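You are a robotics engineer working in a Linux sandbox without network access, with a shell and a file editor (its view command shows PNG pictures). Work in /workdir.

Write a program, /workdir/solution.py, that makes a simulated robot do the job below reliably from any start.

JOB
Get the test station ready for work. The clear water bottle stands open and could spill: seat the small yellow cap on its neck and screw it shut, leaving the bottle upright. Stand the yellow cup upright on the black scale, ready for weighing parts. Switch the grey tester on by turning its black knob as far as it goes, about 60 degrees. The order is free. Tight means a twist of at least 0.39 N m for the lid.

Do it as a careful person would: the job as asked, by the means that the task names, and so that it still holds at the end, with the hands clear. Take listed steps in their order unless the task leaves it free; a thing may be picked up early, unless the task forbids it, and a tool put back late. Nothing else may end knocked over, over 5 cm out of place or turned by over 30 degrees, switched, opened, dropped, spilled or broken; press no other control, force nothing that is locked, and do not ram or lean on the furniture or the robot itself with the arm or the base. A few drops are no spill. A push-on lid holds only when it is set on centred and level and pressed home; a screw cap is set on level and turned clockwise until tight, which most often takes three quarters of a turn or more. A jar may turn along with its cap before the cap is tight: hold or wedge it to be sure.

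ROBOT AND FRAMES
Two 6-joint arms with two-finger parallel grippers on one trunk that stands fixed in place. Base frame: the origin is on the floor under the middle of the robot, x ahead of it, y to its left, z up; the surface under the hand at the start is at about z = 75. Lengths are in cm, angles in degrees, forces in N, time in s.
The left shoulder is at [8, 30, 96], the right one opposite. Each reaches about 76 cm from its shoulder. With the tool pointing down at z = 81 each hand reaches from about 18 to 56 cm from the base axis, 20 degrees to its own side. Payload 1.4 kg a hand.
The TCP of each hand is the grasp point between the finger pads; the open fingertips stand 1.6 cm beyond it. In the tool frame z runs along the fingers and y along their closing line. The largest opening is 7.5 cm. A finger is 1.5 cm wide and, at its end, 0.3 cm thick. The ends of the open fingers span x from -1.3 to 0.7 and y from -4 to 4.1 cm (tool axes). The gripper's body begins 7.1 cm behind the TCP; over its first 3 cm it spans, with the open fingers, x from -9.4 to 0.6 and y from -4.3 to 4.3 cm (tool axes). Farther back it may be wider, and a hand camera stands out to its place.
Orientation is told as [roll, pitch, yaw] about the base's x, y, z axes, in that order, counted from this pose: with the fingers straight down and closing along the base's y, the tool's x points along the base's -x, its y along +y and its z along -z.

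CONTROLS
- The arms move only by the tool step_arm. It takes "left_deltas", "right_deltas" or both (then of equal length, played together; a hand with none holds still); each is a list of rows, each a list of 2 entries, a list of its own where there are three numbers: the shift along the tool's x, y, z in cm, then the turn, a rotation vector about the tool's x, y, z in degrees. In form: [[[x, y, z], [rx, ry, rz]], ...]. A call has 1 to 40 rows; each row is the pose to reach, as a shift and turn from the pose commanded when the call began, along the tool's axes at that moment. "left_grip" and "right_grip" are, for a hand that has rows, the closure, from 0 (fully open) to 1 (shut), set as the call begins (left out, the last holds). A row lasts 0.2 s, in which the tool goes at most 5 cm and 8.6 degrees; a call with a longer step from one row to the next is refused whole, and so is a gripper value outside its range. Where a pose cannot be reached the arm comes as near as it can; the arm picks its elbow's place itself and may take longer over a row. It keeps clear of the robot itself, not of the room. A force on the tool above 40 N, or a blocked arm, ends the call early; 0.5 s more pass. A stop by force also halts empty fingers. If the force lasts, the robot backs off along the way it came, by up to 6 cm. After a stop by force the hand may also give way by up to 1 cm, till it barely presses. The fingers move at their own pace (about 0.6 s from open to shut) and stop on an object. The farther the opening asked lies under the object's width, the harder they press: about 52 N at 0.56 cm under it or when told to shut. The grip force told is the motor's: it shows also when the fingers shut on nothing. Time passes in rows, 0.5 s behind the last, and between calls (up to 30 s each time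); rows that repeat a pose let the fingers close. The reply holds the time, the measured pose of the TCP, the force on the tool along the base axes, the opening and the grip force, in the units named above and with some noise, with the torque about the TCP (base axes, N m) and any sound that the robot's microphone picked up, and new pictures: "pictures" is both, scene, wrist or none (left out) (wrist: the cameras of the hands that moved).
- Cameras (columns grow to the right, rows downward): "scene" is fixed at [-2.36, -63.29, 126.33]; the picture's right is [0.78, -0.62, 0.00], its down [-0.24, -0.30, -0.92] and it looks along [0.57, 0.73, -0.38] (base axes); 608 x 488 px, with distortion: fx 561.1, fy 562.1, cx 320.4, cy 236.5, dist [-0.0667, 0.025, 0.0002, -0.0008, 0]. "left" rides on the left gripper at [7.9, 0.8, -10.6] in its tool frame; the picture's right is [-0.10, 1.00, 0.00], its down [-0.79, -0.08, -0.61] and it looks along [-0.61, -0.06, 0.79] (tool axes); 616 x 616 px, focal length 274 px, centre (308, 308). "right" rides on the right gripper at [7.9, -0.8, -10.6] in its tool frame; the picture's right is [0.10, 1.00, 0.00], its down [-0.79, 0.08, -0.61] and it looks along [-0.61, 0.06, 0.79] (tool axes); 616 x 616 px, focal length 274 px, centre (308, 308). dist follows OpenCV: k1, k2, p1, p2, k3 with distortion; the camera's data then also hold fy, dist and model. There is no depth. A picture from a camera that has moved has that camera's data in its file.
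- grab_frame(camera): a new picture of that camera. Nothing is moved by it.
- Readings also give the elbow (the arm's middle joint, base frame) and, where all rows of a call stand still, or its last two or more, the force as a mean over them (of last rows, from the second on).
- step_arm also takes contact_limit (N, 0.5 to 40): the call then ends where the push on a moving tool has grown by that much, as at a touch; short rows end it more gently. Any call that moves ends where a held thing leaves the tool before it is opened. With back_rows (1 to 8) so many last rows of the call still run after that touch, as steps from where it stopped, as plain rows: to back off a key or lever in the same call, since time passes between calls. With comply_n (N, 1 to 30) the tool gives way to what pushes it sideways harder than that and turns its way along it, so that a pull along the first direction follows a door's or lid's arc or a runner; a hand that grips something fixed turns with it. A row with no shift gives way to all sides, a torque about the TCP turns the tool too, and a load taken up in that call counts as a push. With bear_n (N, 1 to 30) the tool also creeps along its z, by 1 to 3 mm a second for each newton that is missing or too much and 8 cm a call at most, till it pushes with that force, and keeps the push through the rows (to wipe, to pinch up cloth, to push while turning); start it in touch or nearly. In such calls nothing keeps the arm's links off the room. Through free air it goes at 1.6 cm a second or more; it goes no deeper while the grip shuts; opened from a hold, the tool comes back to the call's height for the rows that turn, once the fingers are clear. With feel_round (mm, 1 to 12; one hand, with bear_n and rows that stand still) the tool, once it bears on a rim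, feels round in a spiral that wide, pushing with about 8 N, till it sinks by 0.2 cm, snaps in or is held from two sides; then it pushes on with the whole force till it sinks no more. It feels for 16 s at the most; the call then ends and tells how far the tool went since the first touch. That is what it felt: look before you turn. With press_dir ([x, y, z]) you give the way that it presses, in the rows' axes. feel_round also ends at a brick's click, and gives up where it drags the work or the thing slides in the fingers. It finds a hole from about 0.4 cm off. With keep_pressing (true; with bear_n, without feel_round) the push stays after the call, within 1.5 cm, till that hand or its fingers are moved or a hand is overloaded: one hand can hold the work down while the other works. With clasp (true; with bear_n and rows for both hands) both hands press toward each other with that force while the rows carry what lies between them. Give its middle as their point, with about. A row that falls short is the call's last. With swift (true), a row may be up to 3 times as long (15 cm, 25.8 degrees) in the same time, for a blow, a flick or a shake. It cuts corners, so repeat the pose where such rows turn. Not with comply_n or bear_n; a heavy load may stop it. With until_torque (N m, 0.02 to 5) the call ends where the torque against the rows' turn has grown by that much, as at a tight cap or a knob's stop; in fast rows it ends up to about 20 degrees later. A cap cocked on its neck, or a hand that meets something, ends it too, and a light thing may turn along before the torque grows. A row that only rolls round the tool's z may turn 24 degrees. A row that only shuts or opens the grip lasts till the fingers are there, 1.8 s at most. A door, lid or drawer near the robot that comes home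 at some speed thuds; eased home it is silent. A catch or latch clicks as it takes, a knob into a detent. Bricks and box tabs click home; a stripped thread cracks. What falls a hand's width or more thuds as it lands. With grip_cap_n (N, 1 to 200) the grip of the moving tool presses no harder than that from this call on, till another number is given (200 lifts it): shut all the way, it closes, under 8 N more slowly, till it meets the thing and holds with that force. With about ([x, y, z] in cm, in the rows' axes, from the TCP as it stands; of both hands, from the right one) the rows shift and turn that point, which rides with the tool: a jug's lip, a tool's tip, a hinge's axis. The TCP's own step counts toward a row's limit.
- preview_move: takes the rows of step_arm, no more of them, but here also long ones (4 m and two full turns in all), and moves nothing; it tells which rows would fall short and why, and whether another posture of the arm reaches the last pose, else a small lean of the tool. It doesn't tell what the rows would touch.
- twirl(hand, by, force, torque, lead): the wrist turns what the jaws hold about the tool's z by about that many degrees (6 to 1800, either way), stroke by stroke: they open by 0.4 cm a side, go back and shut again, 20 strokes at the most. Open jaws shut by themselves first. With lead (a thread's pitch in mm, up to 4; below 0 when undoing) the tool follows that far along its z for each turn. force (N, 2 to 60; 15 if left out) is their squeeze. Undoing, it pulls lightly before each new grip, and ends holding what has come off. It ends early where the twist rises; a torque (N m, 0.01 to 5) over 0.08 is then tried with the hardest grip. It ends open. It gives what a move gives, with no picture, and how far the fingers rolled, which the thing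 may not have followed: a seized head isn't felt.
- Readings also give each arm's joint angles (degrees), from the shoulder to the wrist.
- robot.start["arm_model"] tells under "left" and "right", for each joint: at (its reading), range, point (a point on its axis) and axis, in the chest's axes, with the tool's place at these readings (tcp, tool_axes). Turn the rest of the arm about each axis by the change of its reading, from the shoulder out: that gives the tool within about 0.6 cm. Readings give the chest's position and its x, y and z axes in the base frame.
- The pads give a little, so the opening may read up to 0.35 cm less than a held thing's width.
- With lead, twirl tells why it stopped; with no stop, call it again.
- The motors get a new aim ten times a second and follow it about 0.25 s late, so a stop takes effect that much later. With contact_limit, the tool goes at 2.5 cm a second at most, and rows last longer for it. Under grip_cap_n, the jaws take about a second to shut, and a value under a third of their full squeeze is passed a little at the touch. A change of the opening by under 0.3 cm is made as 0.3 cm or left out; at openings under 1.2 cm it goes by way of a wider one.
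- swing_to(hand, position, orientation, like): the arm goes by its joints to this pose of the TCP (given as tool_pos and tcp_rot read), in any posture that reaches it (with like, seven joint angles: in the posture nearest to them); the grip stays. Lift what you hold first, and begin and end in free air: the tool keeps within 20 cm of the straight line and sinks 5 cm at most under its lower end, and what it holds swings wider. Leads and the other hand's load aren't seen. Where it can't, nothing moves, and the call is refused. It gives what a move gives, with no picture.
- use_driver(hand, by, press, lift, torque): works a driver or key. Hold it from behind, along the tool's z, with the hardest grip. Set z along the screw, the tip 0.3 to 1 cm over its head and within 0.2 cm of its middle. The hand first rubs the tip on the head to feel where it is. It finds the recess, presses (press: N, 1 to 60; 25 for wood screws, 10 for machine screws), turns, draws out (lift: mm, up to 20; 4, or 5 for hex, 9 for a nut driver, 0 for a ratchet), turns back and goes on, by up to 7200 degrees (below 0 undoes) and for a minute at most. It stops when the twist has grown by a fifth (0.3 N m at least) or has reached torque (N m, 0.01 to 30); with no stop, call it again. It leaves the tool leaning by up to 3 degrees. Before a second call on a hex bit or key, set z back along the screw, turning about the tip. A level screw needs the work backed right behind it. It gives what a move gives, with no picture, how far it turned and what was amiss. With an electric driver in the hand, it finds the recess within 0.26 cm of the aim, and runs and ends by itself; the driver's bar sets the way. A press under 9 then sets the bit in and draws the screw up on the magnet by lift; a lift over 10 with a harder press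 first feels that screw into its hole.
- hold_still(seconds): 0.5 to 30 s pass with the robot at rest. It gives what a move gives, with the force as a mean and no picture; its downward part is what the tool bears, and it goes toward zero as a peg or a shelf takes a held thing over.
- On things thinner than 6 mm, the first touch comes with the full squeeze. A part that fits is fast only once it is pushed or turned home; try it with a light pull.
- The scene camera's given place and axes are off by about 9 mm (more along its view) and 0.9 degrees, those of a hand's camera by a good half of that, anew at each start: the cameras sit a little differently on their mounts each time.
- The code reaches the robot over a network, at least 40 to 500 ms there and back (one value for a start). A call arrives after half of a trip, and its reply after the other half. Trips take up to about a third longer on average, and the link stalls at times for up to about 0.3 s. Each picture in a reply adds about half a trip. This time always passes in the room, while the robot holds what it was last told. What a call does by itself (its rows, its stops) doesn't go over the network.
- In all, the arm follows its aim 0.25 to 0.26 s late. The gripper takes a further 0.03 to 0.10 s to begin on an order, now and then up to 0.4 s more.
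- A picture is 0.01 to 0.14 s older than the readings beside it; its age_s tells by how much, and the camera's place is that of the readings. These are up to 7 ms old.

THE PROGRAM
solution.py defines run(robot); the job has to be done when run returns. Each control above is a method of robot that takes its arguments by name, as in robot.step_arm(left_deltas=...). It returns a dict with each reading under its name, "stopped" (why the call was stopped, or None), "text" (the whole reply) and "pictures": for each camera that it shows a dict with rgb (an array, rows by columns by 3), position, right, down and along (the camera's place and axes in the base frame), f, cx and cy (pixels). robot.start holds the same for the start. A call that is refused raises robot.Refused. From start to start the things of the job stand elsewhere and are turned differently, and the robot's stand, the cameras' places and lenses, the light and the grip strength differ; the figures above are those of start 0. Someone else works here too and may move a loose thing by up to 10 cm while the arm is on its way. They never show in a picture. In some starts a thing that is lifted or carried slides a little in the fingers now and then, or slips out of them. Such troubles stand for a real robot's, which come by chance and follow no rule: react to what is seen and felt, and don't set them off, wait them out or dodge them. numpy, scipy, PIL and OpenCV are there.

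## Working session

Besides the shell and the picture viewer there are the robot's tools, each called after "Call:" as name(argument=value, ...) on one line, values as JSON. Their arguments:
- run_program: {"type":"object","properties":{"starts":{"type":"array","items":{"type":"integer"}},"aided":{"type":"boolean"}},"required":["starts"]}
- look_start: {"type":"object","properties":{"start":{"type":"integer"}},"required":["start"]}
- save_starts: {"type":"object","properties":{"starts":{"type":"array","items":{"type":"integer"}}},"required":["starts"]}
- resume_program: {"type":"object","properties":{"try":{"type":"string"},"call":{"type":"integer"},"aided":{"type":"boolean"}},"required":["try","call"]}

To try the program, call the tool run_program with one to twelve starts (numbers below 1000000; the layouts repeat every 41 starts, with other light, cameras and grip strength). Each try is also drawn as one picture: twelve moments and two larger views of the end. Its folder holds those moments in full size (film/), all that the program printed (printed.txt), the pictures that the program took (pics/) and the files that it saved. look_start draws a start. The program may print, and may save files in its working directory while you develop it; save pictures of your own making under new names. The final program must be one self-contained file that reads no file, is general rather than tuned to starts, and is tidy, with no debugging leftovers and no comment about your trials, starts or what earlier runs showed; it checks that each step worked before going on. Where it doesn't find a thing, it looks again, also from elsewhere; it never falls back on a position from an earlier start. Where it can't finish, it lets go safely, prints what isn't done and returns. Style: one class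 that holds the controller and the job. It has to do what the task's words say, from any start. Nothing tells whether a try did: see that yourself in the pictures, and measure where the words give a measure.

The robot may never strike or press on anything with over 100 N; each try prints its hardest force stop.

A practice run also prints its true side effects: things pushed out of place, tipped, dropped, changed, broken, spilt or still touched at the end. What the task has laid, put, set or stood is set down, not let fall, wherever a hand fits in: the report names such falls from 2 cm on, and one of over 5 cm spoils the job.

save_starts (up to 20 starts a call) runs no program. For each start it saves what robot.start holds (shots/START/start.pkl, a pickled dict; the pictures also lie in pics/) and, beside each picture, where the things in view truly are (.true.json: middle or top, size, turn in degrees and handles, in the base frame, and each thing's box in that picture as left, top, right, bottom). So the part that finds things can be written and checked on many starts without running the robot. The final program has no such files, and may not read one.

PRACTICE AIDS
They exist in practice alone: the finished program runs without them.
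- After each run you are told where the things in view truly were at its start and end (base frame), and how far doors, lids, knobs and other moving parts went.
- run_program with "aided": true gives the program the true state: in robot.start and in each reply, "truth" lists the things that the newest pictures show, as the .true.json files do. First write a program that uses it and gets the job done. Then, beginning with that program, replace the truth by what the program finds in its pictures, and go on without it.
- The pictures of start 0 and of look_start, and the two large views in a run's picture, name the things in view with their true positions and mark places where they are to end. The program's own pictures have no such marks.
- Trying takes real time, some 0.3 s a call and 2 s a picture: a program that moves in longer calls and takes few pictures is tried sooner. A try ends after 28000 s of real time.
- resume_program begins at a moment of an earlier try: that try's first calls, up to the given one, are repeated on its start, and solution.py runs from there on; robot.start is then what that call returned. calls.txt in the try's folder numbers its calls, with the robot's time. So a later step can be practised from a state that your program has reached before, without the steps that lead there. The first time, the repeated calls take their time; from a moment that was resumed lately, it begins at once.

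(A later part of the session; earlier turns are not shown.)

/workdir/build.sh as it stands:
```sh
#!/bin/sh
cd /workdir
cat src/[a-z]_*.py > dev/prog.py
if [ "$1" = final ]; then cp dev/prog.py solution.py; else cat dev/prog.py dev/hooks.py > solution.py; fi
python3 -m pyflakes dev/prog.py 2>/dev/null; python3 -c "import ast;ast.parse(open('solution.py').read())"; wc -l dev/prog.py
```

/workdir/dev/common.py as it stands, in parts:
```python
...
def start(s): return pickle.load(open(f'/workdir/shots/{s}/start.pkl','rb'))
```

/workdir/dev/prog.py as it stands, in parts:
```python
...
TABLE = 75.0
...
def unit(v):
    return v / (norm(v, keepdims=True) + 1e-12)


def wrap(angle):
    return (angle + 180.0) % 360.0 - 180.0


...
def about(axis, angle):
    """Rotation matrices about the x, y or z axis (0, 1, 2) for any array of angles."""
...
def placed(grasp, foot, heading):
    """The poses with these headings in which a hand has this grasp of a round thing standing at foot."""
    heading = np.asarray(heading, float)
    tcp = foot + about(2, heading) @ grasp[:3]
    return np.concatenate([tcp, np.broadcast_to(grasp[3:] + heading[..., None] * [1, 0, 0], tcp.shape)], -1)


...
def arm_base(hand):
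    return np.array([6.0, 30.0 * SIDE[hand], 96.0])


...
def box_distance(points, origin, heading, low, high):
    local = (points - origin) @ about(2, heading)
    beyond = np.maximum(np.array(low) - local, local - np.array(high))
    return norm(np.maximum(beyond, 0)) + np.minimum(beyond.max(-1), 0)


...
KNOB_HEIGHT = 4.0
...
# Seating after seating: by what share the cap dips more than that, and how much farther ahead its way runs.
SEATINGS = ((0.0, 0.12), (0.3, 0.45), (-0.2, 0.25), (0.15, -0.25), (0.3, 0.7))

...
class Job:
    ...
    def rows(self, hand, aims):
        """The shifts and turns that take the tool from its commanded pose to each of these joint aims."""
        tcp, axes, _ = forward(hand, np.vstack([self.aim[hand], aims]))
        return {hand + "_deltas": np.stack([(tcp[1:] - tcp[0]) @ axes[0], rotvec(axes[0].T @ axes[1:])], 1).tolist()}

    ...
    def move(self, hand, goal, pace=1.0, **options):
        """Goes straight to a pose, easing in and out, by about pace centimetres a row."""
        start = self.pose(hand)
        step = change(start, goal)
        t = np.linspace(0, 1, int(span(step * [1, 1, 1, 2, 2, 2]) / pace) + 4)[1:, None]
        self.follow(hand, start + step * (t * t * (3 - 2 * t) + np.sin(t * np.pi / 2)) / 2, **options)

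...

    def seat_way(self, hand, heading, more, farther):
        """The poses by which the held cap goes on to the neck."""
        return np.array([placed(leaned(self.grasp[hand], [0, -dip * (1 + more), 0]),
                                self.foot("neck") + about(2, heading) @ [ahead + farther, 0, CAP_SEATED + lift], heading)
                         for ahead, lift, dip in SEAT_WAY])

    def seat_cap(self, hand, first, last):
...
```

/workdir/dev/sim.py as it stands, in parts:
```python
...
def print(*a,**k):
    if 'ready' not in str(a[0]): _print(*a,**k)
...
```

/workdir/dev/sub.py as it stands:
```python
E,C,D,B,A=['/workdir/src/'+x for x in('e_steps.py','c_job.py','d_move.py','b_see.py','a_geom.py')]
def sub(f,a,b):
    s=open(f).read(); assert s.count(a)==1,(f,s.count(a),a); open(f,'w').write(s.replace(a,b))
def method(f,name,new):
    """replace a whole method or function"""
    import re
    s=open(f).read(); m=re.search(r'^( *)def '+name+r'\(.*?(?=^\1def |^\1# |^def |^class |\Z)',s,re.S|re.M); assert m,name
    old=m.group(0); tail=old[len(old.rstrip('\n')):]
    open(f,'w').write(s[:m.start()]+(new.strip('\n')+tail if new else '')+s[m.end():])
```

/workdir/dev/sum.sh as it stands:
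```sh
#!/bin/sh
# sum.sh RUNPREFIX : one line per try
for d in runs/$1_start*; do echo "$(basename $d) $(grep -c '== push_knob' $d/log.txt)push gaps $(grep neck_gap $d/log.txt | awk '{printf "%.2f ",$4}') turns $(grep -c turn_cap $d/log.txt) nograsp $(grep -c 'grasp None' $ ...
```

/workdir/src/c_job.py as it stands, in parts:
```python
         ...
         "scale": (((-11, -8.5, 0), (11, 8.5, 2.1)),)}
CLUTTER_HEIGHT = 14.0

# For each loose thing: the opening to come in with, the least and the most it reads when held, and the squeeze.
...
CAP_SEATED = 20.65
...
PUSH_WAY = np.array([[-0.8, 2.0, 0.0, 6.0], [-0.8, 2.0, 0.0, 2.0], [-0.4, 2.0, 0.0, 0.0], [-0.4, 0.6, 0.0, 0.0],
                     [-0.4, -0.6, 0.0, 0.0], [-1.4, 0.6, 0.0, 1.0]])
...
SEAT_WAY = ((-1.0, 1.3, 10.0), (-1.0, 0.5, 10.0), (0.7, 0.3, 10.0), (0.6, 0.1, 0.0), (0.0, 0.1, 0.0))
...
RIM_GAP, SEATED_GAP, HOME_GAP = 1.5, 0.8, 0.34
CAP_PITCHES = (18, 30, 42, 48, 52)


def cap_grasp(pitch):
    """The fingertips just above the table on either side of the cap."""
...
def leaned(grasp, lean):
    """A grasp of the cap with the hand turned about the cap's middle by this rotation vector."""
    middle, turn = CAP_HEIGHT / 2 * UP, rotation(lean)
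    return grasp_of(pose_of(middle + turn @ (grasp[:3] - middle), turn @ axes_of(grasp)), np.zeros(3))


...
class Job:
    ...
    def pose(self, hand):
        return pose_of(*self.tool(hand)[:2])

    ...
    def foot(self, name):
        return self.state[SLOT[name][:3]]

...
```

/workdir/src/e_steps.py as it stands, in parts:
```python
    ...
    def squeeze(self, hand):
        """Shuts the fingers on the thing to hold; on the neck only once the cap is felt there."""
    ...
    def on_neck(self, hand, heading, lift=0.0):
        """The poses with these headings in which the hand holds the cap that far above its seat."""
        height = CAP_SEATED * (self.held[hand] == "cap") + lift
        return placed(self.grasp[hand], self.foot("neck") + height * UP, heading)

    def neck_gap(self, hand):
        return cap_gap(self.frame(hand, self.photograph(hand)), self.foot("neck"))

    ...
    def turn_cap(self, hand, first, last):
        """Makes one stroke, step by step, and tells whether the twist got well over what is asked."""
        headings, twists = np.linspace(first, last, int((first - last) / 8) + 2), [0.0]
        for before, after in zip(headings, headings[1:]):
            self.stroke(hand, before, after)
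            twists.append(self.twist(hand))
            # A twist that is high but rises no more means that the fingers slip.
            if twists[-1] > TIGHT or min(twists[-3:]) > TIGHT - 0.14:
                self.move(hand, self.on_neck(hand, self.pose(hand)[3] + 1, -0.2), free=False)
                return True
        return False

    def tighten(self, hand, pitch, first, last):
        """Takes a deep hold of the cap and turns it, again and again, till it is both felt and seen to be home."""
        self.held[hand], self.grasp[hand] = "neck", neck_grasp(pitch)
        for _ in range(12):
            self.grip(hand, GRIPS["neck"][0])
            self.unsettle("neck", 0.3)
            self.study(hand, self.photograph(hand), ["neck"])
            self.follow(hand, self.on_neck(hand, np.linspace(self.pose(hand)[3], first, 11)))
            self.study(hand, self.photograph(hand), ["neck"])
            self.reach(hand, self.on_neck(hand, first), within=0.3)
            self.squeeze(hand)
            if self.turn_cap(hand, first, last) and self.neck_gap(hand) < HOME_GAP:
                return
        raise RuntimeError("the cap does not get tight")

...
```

Call:
run_program(starts=[257,246,53052,4107], aided=true)

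```text
start 257: the program ran to its end; ended at 275 s after 128 calls; force stops 0; side effects: none; picture: runs/048_start257/film.png
truly, at the start (base frame, cm): plastic cup middle [43.2, -3.6, 80.0], turned 76.0 degrees; bench scale pan top [59.3, -26.7, 76.8], turned -135.0 degrees; tester power knob middle [70.7, -10.1, 79.0], turned to 0.0 degrees (shut 0.0, open 60.0); water bottle middle [52.3, 7.6, 85.6], turned -50.0 degrees; test switch lever middle [39.0, -24.7, 75.3], turned to -0.0 degrees (shut 0.0, open 16.0); test switch middle [39.9, -23.7, 75.3], turned -135.0 degrees; marker pen middle [46.0, -36.1, 75.9], turned -50.0 degrees; bench scale tare button middle [48.0, -23.3, 76.9], slid to -0.0 (shut 0.0, open 0.2); rubber stamp middle [40.3, -43.1, 78.9], turned -125.0 degrees; batch card middle [30.4, -36.1, 75.1], turned -131.0 degrees; bench scale middle [58.0, -25.5, 75.9], turned -135.0 degrees; switch wire middle [50.7, -14.2, 75.1]; switch wire middle [49.4, -12.9, 75.1]; sponge middle [34.6, -53.0, 76.6]; lid middle [59.4, 17.0, 75.6], turned -135.0 degrees; ink pad middle [21.8, -46.1, 75.8], turned -135.0 degrees
truly, at the end (base frame, cm): plastic cup middle [43.2, -3.6, 80.0], turned 76.0 degrees; bench scale pan top [59.3, -26.7, 76.8], turned -135.0 degrees; tester power knob middle [70.7, -10.1, 79.0], turned to 0.0 degrees (shut 0.0, open 60.0); water bottle middle [52.3, 7.7, 85.6], turned -52.0 degrees; rubber stamp middle [40.3, -43.1, 78.9], turned -125.0 degrees; batch card middle [30.4, -36.1, 75.1], turned -131.0 degrees; ink pad middle [21.8, -46.1, 75.8], turned -135.0 degrees; sponge middle [34.6, -53.0, 76.6]; marker pen middle [46.0, -36.1, 75.9], turned -50.0 degrees; test switch lever middle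 [39.0, -24.7, 75.3], turned to -0.0 degrees (shut 0.0, open 16.0); test switch middle [39.9, -23.7, 75.3], turned -135.0 degrees; bench scale tare button middle [48.0, -23.3, 76.9], slid to -0.0 (shut 0.0, open 0.2); pliers middle [20.4, -57.6, 75.8], turned -40.0 degrees; lid middle [52.3, 7.7, 96.0], turned 11.0 degrees; bench scale middle [58.0, -25.5, 75.9], turned -135.0 degrees; switch wire middle [50.7, -14.2, 75.1]
truly, parts that move: tester power knob turns from 0 (shut) to 60 (open) degrees: 0 at the start, 0 to 0 on the way, 0 at the end; test switch lever turns from 0 (shut) to 16 (open) degrees: -0 at the start, -0 to -0 on the way, -0 at the end; bench scale tare button slides from 0 (shut) to 2 (open) mm: -0 at the start, -0 to -0 on the way, -0 at the end
The test station is ready.

start 246: the program ran to its end; ended at 256 s after 136 calls; force stops 0; side effects: none; picture: runs/048_start246/film.png
truly, at the start (base frame, cm): plastic cup middle [36.9, -5.9, 80.0], turned -5.0 degrees; bench scale pan top [62.8, -23.2, 76.8], turned -135.0 degrees; tester power knob middle [74.2, -6.6, 79.0], turned to 0.0 degrees (shut 0.0, open 60.0); water bottle middle [60.7, 9.7, 85.6], turned -34.0 degrees; batch card middle [33.9, -32.5, 75.1], turned -131.0 degrees; rubber stamp middle [43.8, -39.6, 78.9], turned -125.0 degrees; test switch lever middle [42.5, -21.2, 75.3], turned to -0.0 degrees (shut 0.0, open 16.0); marker pen middle [49.5, -32.5, 75.9], turned -50.0 degrees; test switch middle [43.5, -20.2, 75.3], turned -135.0 degrees; bench scale tare button middle [51.5, -19.7, 76.9], slid to -0.0 (shut 0.0, open 0.2); sponge middle [38.2, -49.5, 76.6]; ink pad middle [25.3, -42.6, 75.8], turned -135.0 degrees; bench scale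 middle [61.5, -21.9, 75.9], turned -135.0 degrees; switch wire middle [54.2, -10.7, 75.1]; switch wire middle [52.9, -9.4, 75.1]; lid middle [62.9, 20.5, 75.6], turned -135.0 degrees
truly, at the end (base frame, cm): plastic cup middle [36.9, -5.9, 80.0], turned -5.0 degrees; bench scale pan top [62.8, -23.2, 76.8], turned -135.0 degrees; tester power knob middle [74.2, -6.6, 79.0], turned to 0.0 degrees (shut 0.0, open 60.0); water bottle middle [60.9, 9.8, 85.6], turned -41.0 degrees; ink pad middle [25.3, -42.6, 75.8], turned -135.0 degrees; batch card middle [33.9, -32.5, 75.1], turned -131.0 degrees; rubber stamp middle [43.8, -39.6, 78.9], turned -125.0 degrees; sponge middle [38.2, -49.5, 76.6]; pliers middle [24.0, -54.0, 75.8], turned -40.0 degrees; marker pen middle [49.5, -32.5, 75.9], turned -50.0 degrees; test switch lever middle [42.5, -21.2, 75.3], turned to -0.0 degrees (shut 0.0, open 16.0); test switch middle [43.5, -20.2, 75.3], turned -135.0 degrees; bench scale tare button middle [51.5, -19.7, 76.9], slid to -0.0 (shut 0.0, open 0.2); lid middle [60.9, 9.8, 96.0], turned 31.0 degrees; parts bin middle [49.1, -66.1, 81.2], turned -135.0 degrees; parts bin middle [61.9, -53.4, 81.2], turned -135.0 degrees
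truly, parts that move: tester power knob turns from 0 (shut) to 60 (open) degrees: 0 at the start, 0 to 0 on the way, 0 at the end; test switch lever turns from 0 (shut) to 16 (open) degrees: -0 at the start, -0 to -0 on the way, -0 at the end; bench scale tare button slides from 0 (shut) to 2 (open) mm: -0 at the start, -0 to -0 on the way, -0 at the end
The test station is ready.

start 53052: the program ran to its end; ended at 61 s after 24 calls; force stops 0; side effects: none; picture: runs/048_start53052/film.png
truly, at the start (base frame, cm): plastic cup middle [37.9, -2.3, 80.0], turned -169.0 degrees; bench scale pan top [62.8, -23.2, 76.8], turned -135.0 degrees; tester power knob middle [74.2, -6.6, 79.0], turned to 0.0 degrees (shut 0.0, open 60.0); water bottle middle [42.8, 7.8, 85.6], turned 40.0 degrees; batch card middle [33.9, -32.5, 75.1], turned -131.0 degrees; rubber stamp middle [43.8, -39.6, 78.9], turned -125.0 degrees; test switch lever middle [42.5, -21.2, 75.3], turned to -0.0 degrees (shut 0.0, open 16.0); marker pen middle [49.5, -32.5, 75.9], turned -50.0 degrees; test switch middle [43.5, -20.2, 75.3], turned -135.0 degrees; bench scale tare button middle [51.5, -19.7, 76.9], slid to -0.0 (shut 0.0, open 0.2); sponge middle [38.2, -49.5, 76.6]; ink pad middle [25.3, -42.6, 75.8], turned -135.0 degrees; bench scale middle [61.5, -21.9, 75.9], turned -135.0 degrees; switch wire middle [54.2, -10.7, 75.1]; switch wire middle [52.9, -9.4, 75.1]; lid middle [62.9, 20.5, 75.6], turned -135.0 degrees
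truly, at the end (base frame, cm): plastic cup middle [37.9, -2.3, 80.0], turned -169.0 degrees; bench scale pan top [62.8, -23.2, 76.8], turned -135.0 degrees; tester power knob middle [74.2, -6.6, 79.0], turned to 0.0 degrees (shut 0.0, open 60.0); water bottle middle [42.8, 7.8, 85.6], turned 40.0 degrees; ink pad middle [25.3, -42.6, 75.8], turned -135.0 degrees; batch card middle [33.9, -32.5, 75.1], turned -131.0 degrees; rubber stamp middle [43.8, -39.6, 78.9], turned -125.0 degrees; sponge middle [38.2, -49.5, 76.6]; pliers middle [24.0, -54.0, 75.8], turned -40.0 degrees; marker pen middle [49.5, -32.5, 75.9], turned -50.0 degrees; test switch lever middle [42.5, -21.2, 75.3], turned to -0.0 degrees (shut 0.0, open 16.0); test switch middle [43.5, -20.2, 75.3], turned -135.0 degrees; bench scale tare button middle [51.5, -19.7, 76.9], slid to -0.0 (shut 0.0, open 0.2); parts bin middle [49.1, -66.1, 81.2], turned -135.0 degrees; parts bin middle [61.9, -53.4, 81.2], turned -135.0 degrees; bench scale middle [61.5, -21.9, 75.9], turned -135.0 degrees
truly, parts that move: tester power knob turns from 0 (shut) to 60 (open) degrees: 0 at the start, 0 to 0 on the way, 0 at the end; test switch lever turns from 0 (shut) to 16 (open) degrees: -0 at the start, -0 to -0 on the way, -0 at the end; bench scale tare button slides from 0 (shut) to 2 (open) mm: -0 at the start, -0 to -0 on the way, -0 at the end
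Trouble: no arm can take the cap to the bottle.
Trouble: no arm can take the cap to the bottle.
Trouble: no arm can take the cap to the bottle.
Trouble: no arm can take the cap to the bottle.
Trouble: no arm can take the cap to the bottle.
Trouble: no arm can take the cap to the bottle.
Trouble: no arm can take the cap to the bottle.
Trouble: no arm can take the cap to the bottle.
Not done: the bottle is not shut.

start 4107: the program ran to its end; ended at 244 s after 131 calls; force stops 0; side effects: none; picture: runs/048_start4107/film.png
truly, at the start (base frame, cm): plastic cup middle [48.3, -4.9, 80.0], turned 166.0 degrees; bench scale pan top [62.8, -23.2, 76.8], turned -135.0 degrees; tester power knob middle [74.2, -6.6, 79.0], turned to 0.0 degrees (shut 0.0, open 60.0); water bottle middle [44.5, 6.0, 85.6], turned 29.0 degrees; batch card middle [33.9, -32.5, 75.1], turned -131.0 degrees; rubber stamp middle [43.8, -39.6, 78.9], turned -125.0 degrees; test switch lever middle [42.5, -21.2, 75.3], turned to -0.0 degrees (shut 0.0, open 16.0); marker pen middle [49.5, -32.5, 75.9], turned -50.0 degrees; test switch middle [43.5, -20.2, 75.3], turned -135.0 degrees; bench scale tare button middle [51.5, -19.7, 76.9], slid to -0.0 (shut 0.0, open 0.2); sponge middle [38.2, -49.5, 76.6]; ink pad middle [25.3, -42.6, 75.8], turned -135.0 degrees; bench scale middle [61.5, -21.9, 75.9], turned -135.0 degrees; switch wire middle [54.2, -10.7, 75.1]; lid middle [62.9, 20.5, 75.6], turned -135.0 degrees; switch wire middle [52.9, -9.4, 75.1]
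truly, at the end (base frame, cm): plastic cup middle [48.3, -4.9, 80.0], turned 166.0 degrees; bench scale pan top [62.8, -23.2, 76.8], turned -135.0 degrees; tester power knob middle [74.2, -6.6, 79.0], turned to 0.0 degrees (shut 0.0, open 60.0); water bottle middle [44.6, 5.9, 85.6], turned 29.0 degrees; ink pad middle [25.3, -42.6, 75.8], turned -135.0 degrees; batch card middle [33.9, -32.5, 75.1], turned -131.0 degrees; rubber stamp middle [43.8, -39.6, 78.9], turned -125.0 degrees; sponge middle [38.2, -49.5, 76.6]; pliers middle [24.0, -54.0, 75.8], turned -40.0 degrees; marker pen middle [49.5, -32.5, 75.9], turned -50.0 degrees; test switch lever middle [42.5, -21.2, 75.3], turned to -0.0 degrees (shut 0.0, open 16.0); lid middle [44.6, 5.9, 96.0], turned -60.0 degrees; test switch middle [43.5, -20.2, 75.3], turned -135.0 degrees; bench scale tare button middle [51.5, -19.7, 76.9], slid to -0.0 (shut 0.0, open 0.2); parts bin middle [49.1, -66.1, 81.2], turned -135.0 degrees; parts bin middle [61.9, -53.4, 81.2], turned -135.0 degrees
truly, parts that move: tester power knob turns from 0 (shut) to 60 (open) degrees: 0 at the start, 0 to 0 on the way, 0 at the end; test switch lever turns from 0 (shut) to 16 (open) degrees: -0 at the start, -0 to -0 on the way, -0 at the end; bench scale tare button slides from 0 (shut) to 2 (open) mm: -0 at the start, -0 to -0 on the way, -0 at the end; tenth switch lever turns from 0 (shut) to 16 (open) degrees: -0 at the start, -0 to -0 on the way, -0 at the end; first switch lever turns from 0 (shut) to 16 (open) degrees: -0 at the start, -0 to -0 on the way, -0 at the end
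The test station is ready.
```

```bash
cd /workdir; export OMP_NUM_THREADS=1; dev/sum.sh 048; sed -i 's/if not r\[-1\] or abs/if len(R)<15 or not r[-1] or abs/' dev/seat2.py; python3 dev/seat2.py 48; for d in runs/048*; do grep -B1 -m1 neck_gap $d/log.txt | head -1 | cut -c1-150; done
```

```text
048_start246 0push gaps 0.48 0.44 0.20  turns 4 nograsp 0 reach 0 veto 0  cpu 14 calls 136 rss 296
048_start257 0push gaps 0.44 0.40 0.16  turns 4 nograsp 0 reach 0 veto 0  cpu 14 calls 128 rss 296
048_start4107 0push gaps 0.48 0.40 0.24  turns 4 nograsp 0 reach 0 veto 0  cpu 13 calls 131 rss 296
048_start53052 0push gaps  turns 0 nograsp 0 reach 0 veto 0 !! fetch_cap no arm can take the cap to the bottle;!! fetch_cap no arm can take the cap to the bottle;!! fetch_cap no arm can take the cap to the bottle;!! fetch_cap no arm can take the cap to the bottle;!! fetch_cap no arm can take the cap to the bottle;!! fetch_cap no arm can take the cap to the bottle; cpu 9 calls 24 rss 296
048_rt257 0 err -0.27 -0.05 -0.08 p48 bt0 end 0.4 0.0 96.4 IN
048_t4107 0 err -0.23 0.00 -0.15 p43 bt0 end 0.2 0.0 96.4 IN
048_rt246 0 err -0.11 0.01 -0.13 p52 bt0 end 0.2 -0.1 96.3 IN
3 1.0 [-0.21 -0.01 -0.12] [0.07 0.03 0.03] [-0.27 -0.27 -0.25 -0.23 -0.17 -0.12 -0.11]
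65 140s go l [60.9 9.6 97.5 4.7 52.7 0.4] miss [0.23 -0.23 0.82] [-0.2 1.1 -0.2] F [4 -2 3] Tz -0.04 -0.03 gap 3.06 
59 147s go l [52.5  7.5 97.5 -31.1 48.8 -0.4] miss [0.56 -0.41 0.67] [-0.1 1.6 -0.2] F [6 -3 1] Tz -0.03 0.09 gap 3.06 
60 131s go l [45.2  5.8 97.8 -32.4 43.4 -0.2] miss [0.37 -0.28 0.66] [-0.3 1.3 -0.2] F [4 -2 3] Tz -0.07 -0.02 gap 3.07 
```

```bash
cd /workdir; python3 - <<'EOF'
exec(open('/workdir/dev/sub.py').read())
sub(C,'SEATINGS = ((0.0, 0.12), (0.3, 0.45), (-0.2, 0.25), (0.15, -0.25), (0.3, 0.7))','SEATINGS = ((0.0, 0.25), (0.3, 0.6), (-0.2, 0.3), (0.15, -0.1), (0.3, 0.8))')
EOF
./build.sh; awk 'length>120 {print FILENAME":"FNR": "$0}' src/*.py; python3 -m pyflakes dev/prog.py; python3 -m pycodestyle --max-line-length=120 dev/prog.py 2>&1 | head
```

```text
1579 dev/prog.py
src/a_geom.py:92:     return np.r_[tcp, heading, pitch, roll] if abs(roll) < 135 else np.r_[tcp, wrap(heading + 180), -pitch, wrap(roll + 180)]
src/c_job.py:21: BOXES = {"tester": (((0.1, -3.4, 0), (13, 11.9, 7.5)), ((-0.9, 7.6, 2.7), (0, 9.4, 4.5)), ((-7.5, -3.4, 0), (0, 11.9, 0.9))),
src/c_job.py:272:         """Improves the estimate from a picture just taken, the sure sightings first, and tells which things it shows."""
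src/d_move.py:20:         found = {"table": points[..., 2] - TABLE, "stand": box_distance(points, 0.0, 0.0, (-12, -43, 0), (17.5, 43, 86.5))}
src/d_move.py:178:         """Goes through poses in touch with something, the push of the fingertips rising to this force over some rows."""
src/d_move.py:291:         """Looks at a thing that is about to be worked on, twice if need be, and gives up the plan if it is elsewhere."""
src/e_steps.py:85:         points = (PUSH_WAY[:, :3] + corner * [-1, 1, 0]) * [1, end, 1] + [-farther, 0, KNOB_HEIGHT + end * 0.95 + higher]
src/e_steps.py:156:         return middle + np.outer(short, unit((arm_base(hand) - middle) * [1, 1, 0])), 2.0 * short + 6.0 * np.maximum(short - 3, 0) ** 2
src/e_steps.py:282:                                 self.foot("neck") + about(2, heading) @ [ahead + farther, 0, CAP_SEATED + lift], heading)
src/e_steps.py:413:         lacks = {"tester": "the tester is not on", "cup": "the cup is not on the scale", "cap": "the bottle is not shut"}
python3.13: No module named pycodestyle
python3.13: No module named pyflakes
```

```bash
cd /workdir; python3 - <<'EOF'
exec(open('/workdir/dev/sub.py').read())
sub(A,'''    return np.r_[tcp, heading, pitch, roll] if abs(roll) < 135 else np.r_[tcp, wrap(heading + 180), -pitch, wrap(roll + 180)]
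''','''    if abs(roll) > 135:
        heading, pitch, roll = wrap(heading + 180), -pitch, wrap(roll + 180)
    return np.r_[tcp, heading, pitch, roll]
''')
sub(C,'''BOXES = {"tester": (((0.1, -3.4, 0), (13, 11.9, 7.5)), ((-0.9, 7.6, 2.7), (0, 9.4, 4.5)), ((-7.5, -3.4, 0), (0, 11.9, 0.9))),
''','''BOXES = {"tester": (((0.1, -3.4, 0), (13, 11.9, 7.5)), ((-0.9, 7.6, 2.7), (0, 9.4, 4.5)),
                    ((-7.5, -3.4, 0), (0, 11.9, 0.9))),
''')
sub(C,'''"""Improves the estimate from a picture just taken, the sure sightings first, and tells which things it shows."""''','''"""Improves the estimate from a picture just taken, sure sightings first, and tells which things it shows."""''')
sub(D,'''        found = {"table": points[..., 2] - TABLE, "stand": box_distance(points, 0.0, 0.0, (-12, -43, 0), (17.5, 43, 86.5))}
''','''        found = {"table": points[..., 2] - TABLE, "stand": box_distance(points, 0.0, 0.0, *STAND)}
''')
sub(C,'''CLUTTER_HEIGHT = 14.0
''','''STAND = (-12, -43, 0), (17.5, 43, 86.5)
CLUTTER_HEIGHT = 14.0
''')
sub(D,'''"""Goes through poses in touch with something, the push of the fingertips rising to this force over some rows."""''','''"""Goes through poses in touch with something, the fingertips' push rising to this force over some rows."""''')
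sub(D,'''"""Looks at a thing that is about to be worked on, twice if need be, and gives up the plan if it is elsewhere."""''','''"""Looks at the thing to be worked on, twice if need be, and gives up the plan if it is elsewhere."""''')
sub(E,'''        points = (PUSH_WAY[:, :3] + corner * [-1, 1, 0]) * [1, end, 1] + [-farther, 0, KNOB_HEIGHT + end * 0.95 + higher]
''','''        height = KNOB_HEIGHT + end * 0.95 + higher
        points = (PUSH_WAY[:, :3] + corner * [-1, 1, 0]) * [1, end, 1] + [-farther, 0, height]
''')
sub(E,'''        return middle + np.outer(short, unit((arm_base(hand) - middle) * [1, 1, 0])), 2.0 * short + 6.0 * np.maximum(short - 3, 0) ** 2
''','''        spots = middle + np.outer(short, unit((arm_base(hand) - middle) * [1, 1, 0]))
        return spots, 2.0 * short + 6.0 * np.maximum(short - 3, 0) ** 2
''')
method(E,'seat_way','''    def seat_way(self, hand, heading, more, farther):
        """The poses by which the held cap goes on to the neck."""
        seat = self.foot("neck") + about(2, heading) @ [farther, 0, CAP_SEATED]
        return np.array([placed(leaned(self.grasp[hand], [0, -dip * (1 + more), 0]),
                                seat + about(2, heading) @ [ahead, 0, lift], heading) for ahead, lift, dip in SEAT_WAY])
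''')
sub(E,'''        lacks = {"tester": "the tester is not on", "cup": "the cup is not on the scale", "cap": "the bottle is not shut"}
        lacks = [lack for name, lack in lacks.items() if not done[name]]
''','''        lacks = [lack for name, lack in LACKS.items() if not done[name]]
''')
sub(C,'''CAP_PITCHES = (18, 30, 42, 48, 52)
''','''CAP_PITCHES = (18, 30, 42, 48, 52)

LACKS = {"tester": "the tester is not on", "cup": "the cup is not on the scale", "cap": "the bottle is not shut"}
''')
EOF
./build.sh; awk 'length>120 {print FILENAME":"FNR": "$0}' src/*.py
python3 - <<'EOF'
import ast,re
src=open('/workdir/dev/prog.py').read();t=ast.parse(src)
names=[n.name for n in ast.walk(t) if isinstance(n,ast.FunctionDef)]+[x.id for n in t.body if isinstance(n,ast.Assign) for tg in n.targets for x in ast.walk(tg) if isinstance(x,ast.Name)]
print('unused',[n for n in names if len(re.findall(r'\b'+n+r'\b',src))<2])
for f in ast.walk(t):
    if isinstance(f,ast.FunctionDef):
        st={x.id for x in ast.walk(f) if isinstance(x,ast.Name) and isinstance(x.ctx,ast.Store)}|{a.arg for a in f.args.args};ld={x.id for x in ast.walk(f) if isinstance(x,ast.Name) and isinstance(x.ctx,ast.Load)}
        if st-ld-{'_','self'}: print(f.name,st-ld)
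print([ (i,l) for i,l in enumerate(src.split('\n')) if l.rstrip()!=l])
print(re.findall(r'\n{4,}',src), [m.start() for m in re.finditer(r'[^\n]\n\n(def|class) ',src)])
EOF
sed -n 1,70p src/c_job.py
```

```text
1586 dev/prog.py
unused ['__init__']
[]
[] []


# One estimate holds what is unknown. For each arm: the errors of its six joint readings, the shift of
# its base, and a shift and turn of the hand that hold only near the present posture. For each thing:
# the place of its foot and its heading.
ARM = {"left": np.arange(15), "right": np.arange(15, 30)}
THINGS = ("tester", "scale", "cup", "bottle", "cap")
SLOT = {name: 30 + 4 * k + np.arange(4) for k, name in enumerate(THINGS)}
SLOT["neck"] = SLOT["bottle"]
JOINT_DOUBT = np.array([0.7, 0.8, 1.0, 3.2, 1.8, 2.6])
LOCAL_DOUBT = np.array([0.12, 0.12, 0.12, 0.3, 0.3, 0.3])

# For each obstacle: the clearance that must be kept, the one that is wished for, and the weight of that wish.
MARGINS = {"table": (0.0, 3.0, 2.0), "stand": (1.5, 4.0, 5.0), "arm": (1.2, 7.0, 15.0), "bottle": (1.3, 6.0, 40.0),
           "cup": (1.0, 5.0, 15.0), "tester": (0.8, 4.0, 10.0), "scale": (0.8, 3.0, 10.0), "cap": (0.3, 2.0, 3.0),
           "unseen bottle": (1.0, 3.0, 5.0), "moved bottle": (-np.inf, 2.0, 0.4), "moved cup": (-np.inf, 2.0, 0.15),
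           "joints": (0.0, 10.0, 4.0), "stretch": (-np.inf, 14.0, 10.0), "mount": (0.8, 3.5, 10.0)}
POSTS = {"bottle": ((BOTTLE_RADIUS, 15.5), (2.6, 18.0), (1.6, BOTTLE_HEIGHT + 0.5)),
         "cup": ((CUP_RIM, CUP_HEIGHT),), "cap": ((CAP_RADIUS, CAP_HEIGHT),)}
CUP_FILL = np.array([[3.3, 3.0], [5.5, 3.4], [8.0, 3.8]])
BOXES = {"tester": (((0.1, -3.4, 0), (13, 11.9, 7.5)), ((-0.9, 7.6, 2.7), (0, 9.4, 4.5)),
                    ((-7.5, -3.4, 0), (0, 11.9, 0.9))),
         "scale": (((-11, -8.5, 0), (11, 8.5, 2.1)),)}
STAND = (-12, -43, 0), (17.5, 43, 86.5)
CLUTTER_HEIGHT = 14.0

# For each loose thing: the opening to come in with, the least and the most it reads when held, and the squeeze.
MAX_GAP = 7.5
GRIPS = {"cup": (4.5, 0.08, 2.0, 25.0), "cap": (4.7, 2.8, 3.4, 25.0), "neck": (4.5, 2.8, 3.4, 60.0),
         "bottle": (MAX_GAP, 5.2, 6.8, 42.0)}

# Poses of the left hand that sweep its side of the bench from above the bottle's height.
SURVEY = np.array([[30, 48, 103, 55, 22, 0], [46, 40, 103, 25, 25, 0], [44, 22, 103, -50, 28, 0],
                   [47, 15, 103, -8, 25, 0], [30, 16, 104, -10, 15, 0]], float)
PARKED = np.array([30, 38, 104, 15, 25, 0], float)
MIRROR = {hand: np.array([1, side, 1, side, 1, side]) for hand, side in SIDE.items()}

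FINGERTIP = np.array([0.7, 0.0, 1.6])
CAP_SEATED = 20.65
BOTTLE_GRASP = np.array([0.0, 0.0, 11.0, 0.0, 85.0, 0.0])

# The ways in to the things, as shifts from the grasp: ahead, to the left and up.
WAYS = {"cup": np.array([[-1.0, 0.0, 8.0], [0.0, 0.0, 3.5], [0.0, 0.0, 0.0]]),
        "cap": np.array([[-1.0, 0.0, 7.0], [0.0, 0.0, 3.0], [0.0, 0.0, 0.0]]),
        "neck": np.array([[0.0, 0.0, 5.1], [0.0, 0.0, 4.0], [0.0, 0.0, 0.0]]),
        "bottle": np.array([[-12.0, 0.0, 3.0], [-8.5, 0.0, 0.7], [0.0, 0.0, 0.0]])}

# The fingertips' way at the knob: the place in the tester's frame and how far short of it they stand.
PUSH_WAY = np.array([[-0.8, 2.0, 0.0, 6.0], [-0.8, 2.0, 0.0, 2.0], [-0.4, 2.0, 0.0, 0.0], [-0.4, 0.6, 0.0, 0.0],
                     [-0.4, -0.6, 0.0, 0.0], [-1.4, 0.6, 0.0, 1.0]])

# Push after push: how much farther from the tester's face and how much higher that way runs, and the force.
PUSHES = ((0.05, 0.2, 9.0), (0.25, 0.0, 11.0), (0.1, 0.35, 12.0), (0.4, 0.1, 12.0), (0.0, 0.0, 14.0), (0.2, 0.2, 14.0))

# The cap's way on to the neck: how far ahead of its seat and above it it is, and how far its near edge dips.
SEAT_WAY = ((-1.0, 1.3, 10.0), (-1.0, 0.5, 10.0), (0.7, 0.3, 10.0), (0.6, 0.1, 0.0), (0.0, 0.1, 0.0))

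# Seating after seating: by what share the cap dips more than that, and how much farther ahead its way runs.
SEATINGS = ((0.0, 0.25), (0.3, 0.6), (-0.2, 0.3), (0.15, -0.1), (0.3, 0.8))

# The twist (N m) that the cap is turned to, and the most neck that shows under a cap on the rim, seated and home.
TIGHT = 0.66
RIM_GAP, SEATED_GAP, HOME_GAP = 1.5, 0.8, 0.34
CAP_PITCHES = (18, 30, 42, 48, 52)

LACKS = {"tester": "the tester is not on", "cup": "the cup is not on the scale", "cap": "the bottle is not shut"}


def cap_grasp(pitch):
    """The fingertips just above the table on either side of the cap."""
```

```bash
cd /workdir; python3 - <<'EOF'
exec(open('/workdir/dev/sub.py').read())
sub(E,'''"""Makes one stroke, step by step, and tells whether the twist got well over what is asked."""''','''"""Makes one stroke, step by step; it ends early, and tells the twist, once that is well over what is asked."""''')
sub(E,'''                self.move(hand, self.on_neck(hand, self.pose(hand)[3] + 1, -0.2), free=False)
                return True
        return False
''','''                self.move(hand, self.on_neck(hand, self.pose(hand)[3] + 1, -0.2), free=False)
                return max(twists)
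        return None
''')
sub(E,'''            if self.turn_cap(hand, first, last) and self.neck_gap(hand) < HOME_GAP:
                return
''','''            twist = self.turn_cap(hand, first, last)
            if twist and self.neck_gap(hand) < HOME_GAP:
                print(f"The cap is home, with a twist of {twist:.2f} N m.")
                return
''')
sub(C,'''RIM_GAP, SEATED_GAP, HOME_GAP = 1.5, 0.8, 0.34
CAP_PITCHES = (18, 30, 42, 48, 52)
''','''RIM_GAP, SEATED_GAP, HOME_GAP = 1.5, 0.8, 0.34
''')
sub(C,'''CAP_SEATED = 20.65
''','''CAP_SEATED = 20.65
CAP_PITCHES = (18, 30, 42, 48, 52)
''')
sub(C,'''# For each loose thing: the opening to come in with, the least and the most it reads when held, and the squeeze.
MAX_GAP = 7.5
''','''MAX_GAP = 7.5

# For each loose thing: the opening to come in with, the least and the most it reads when held, and the squeeze.
''')
EOF
./build.sh; awk 'length>120 {print FILENAME":"FNR": "$0}' src/*.py
```

```text
1589 dev/prog.py
```

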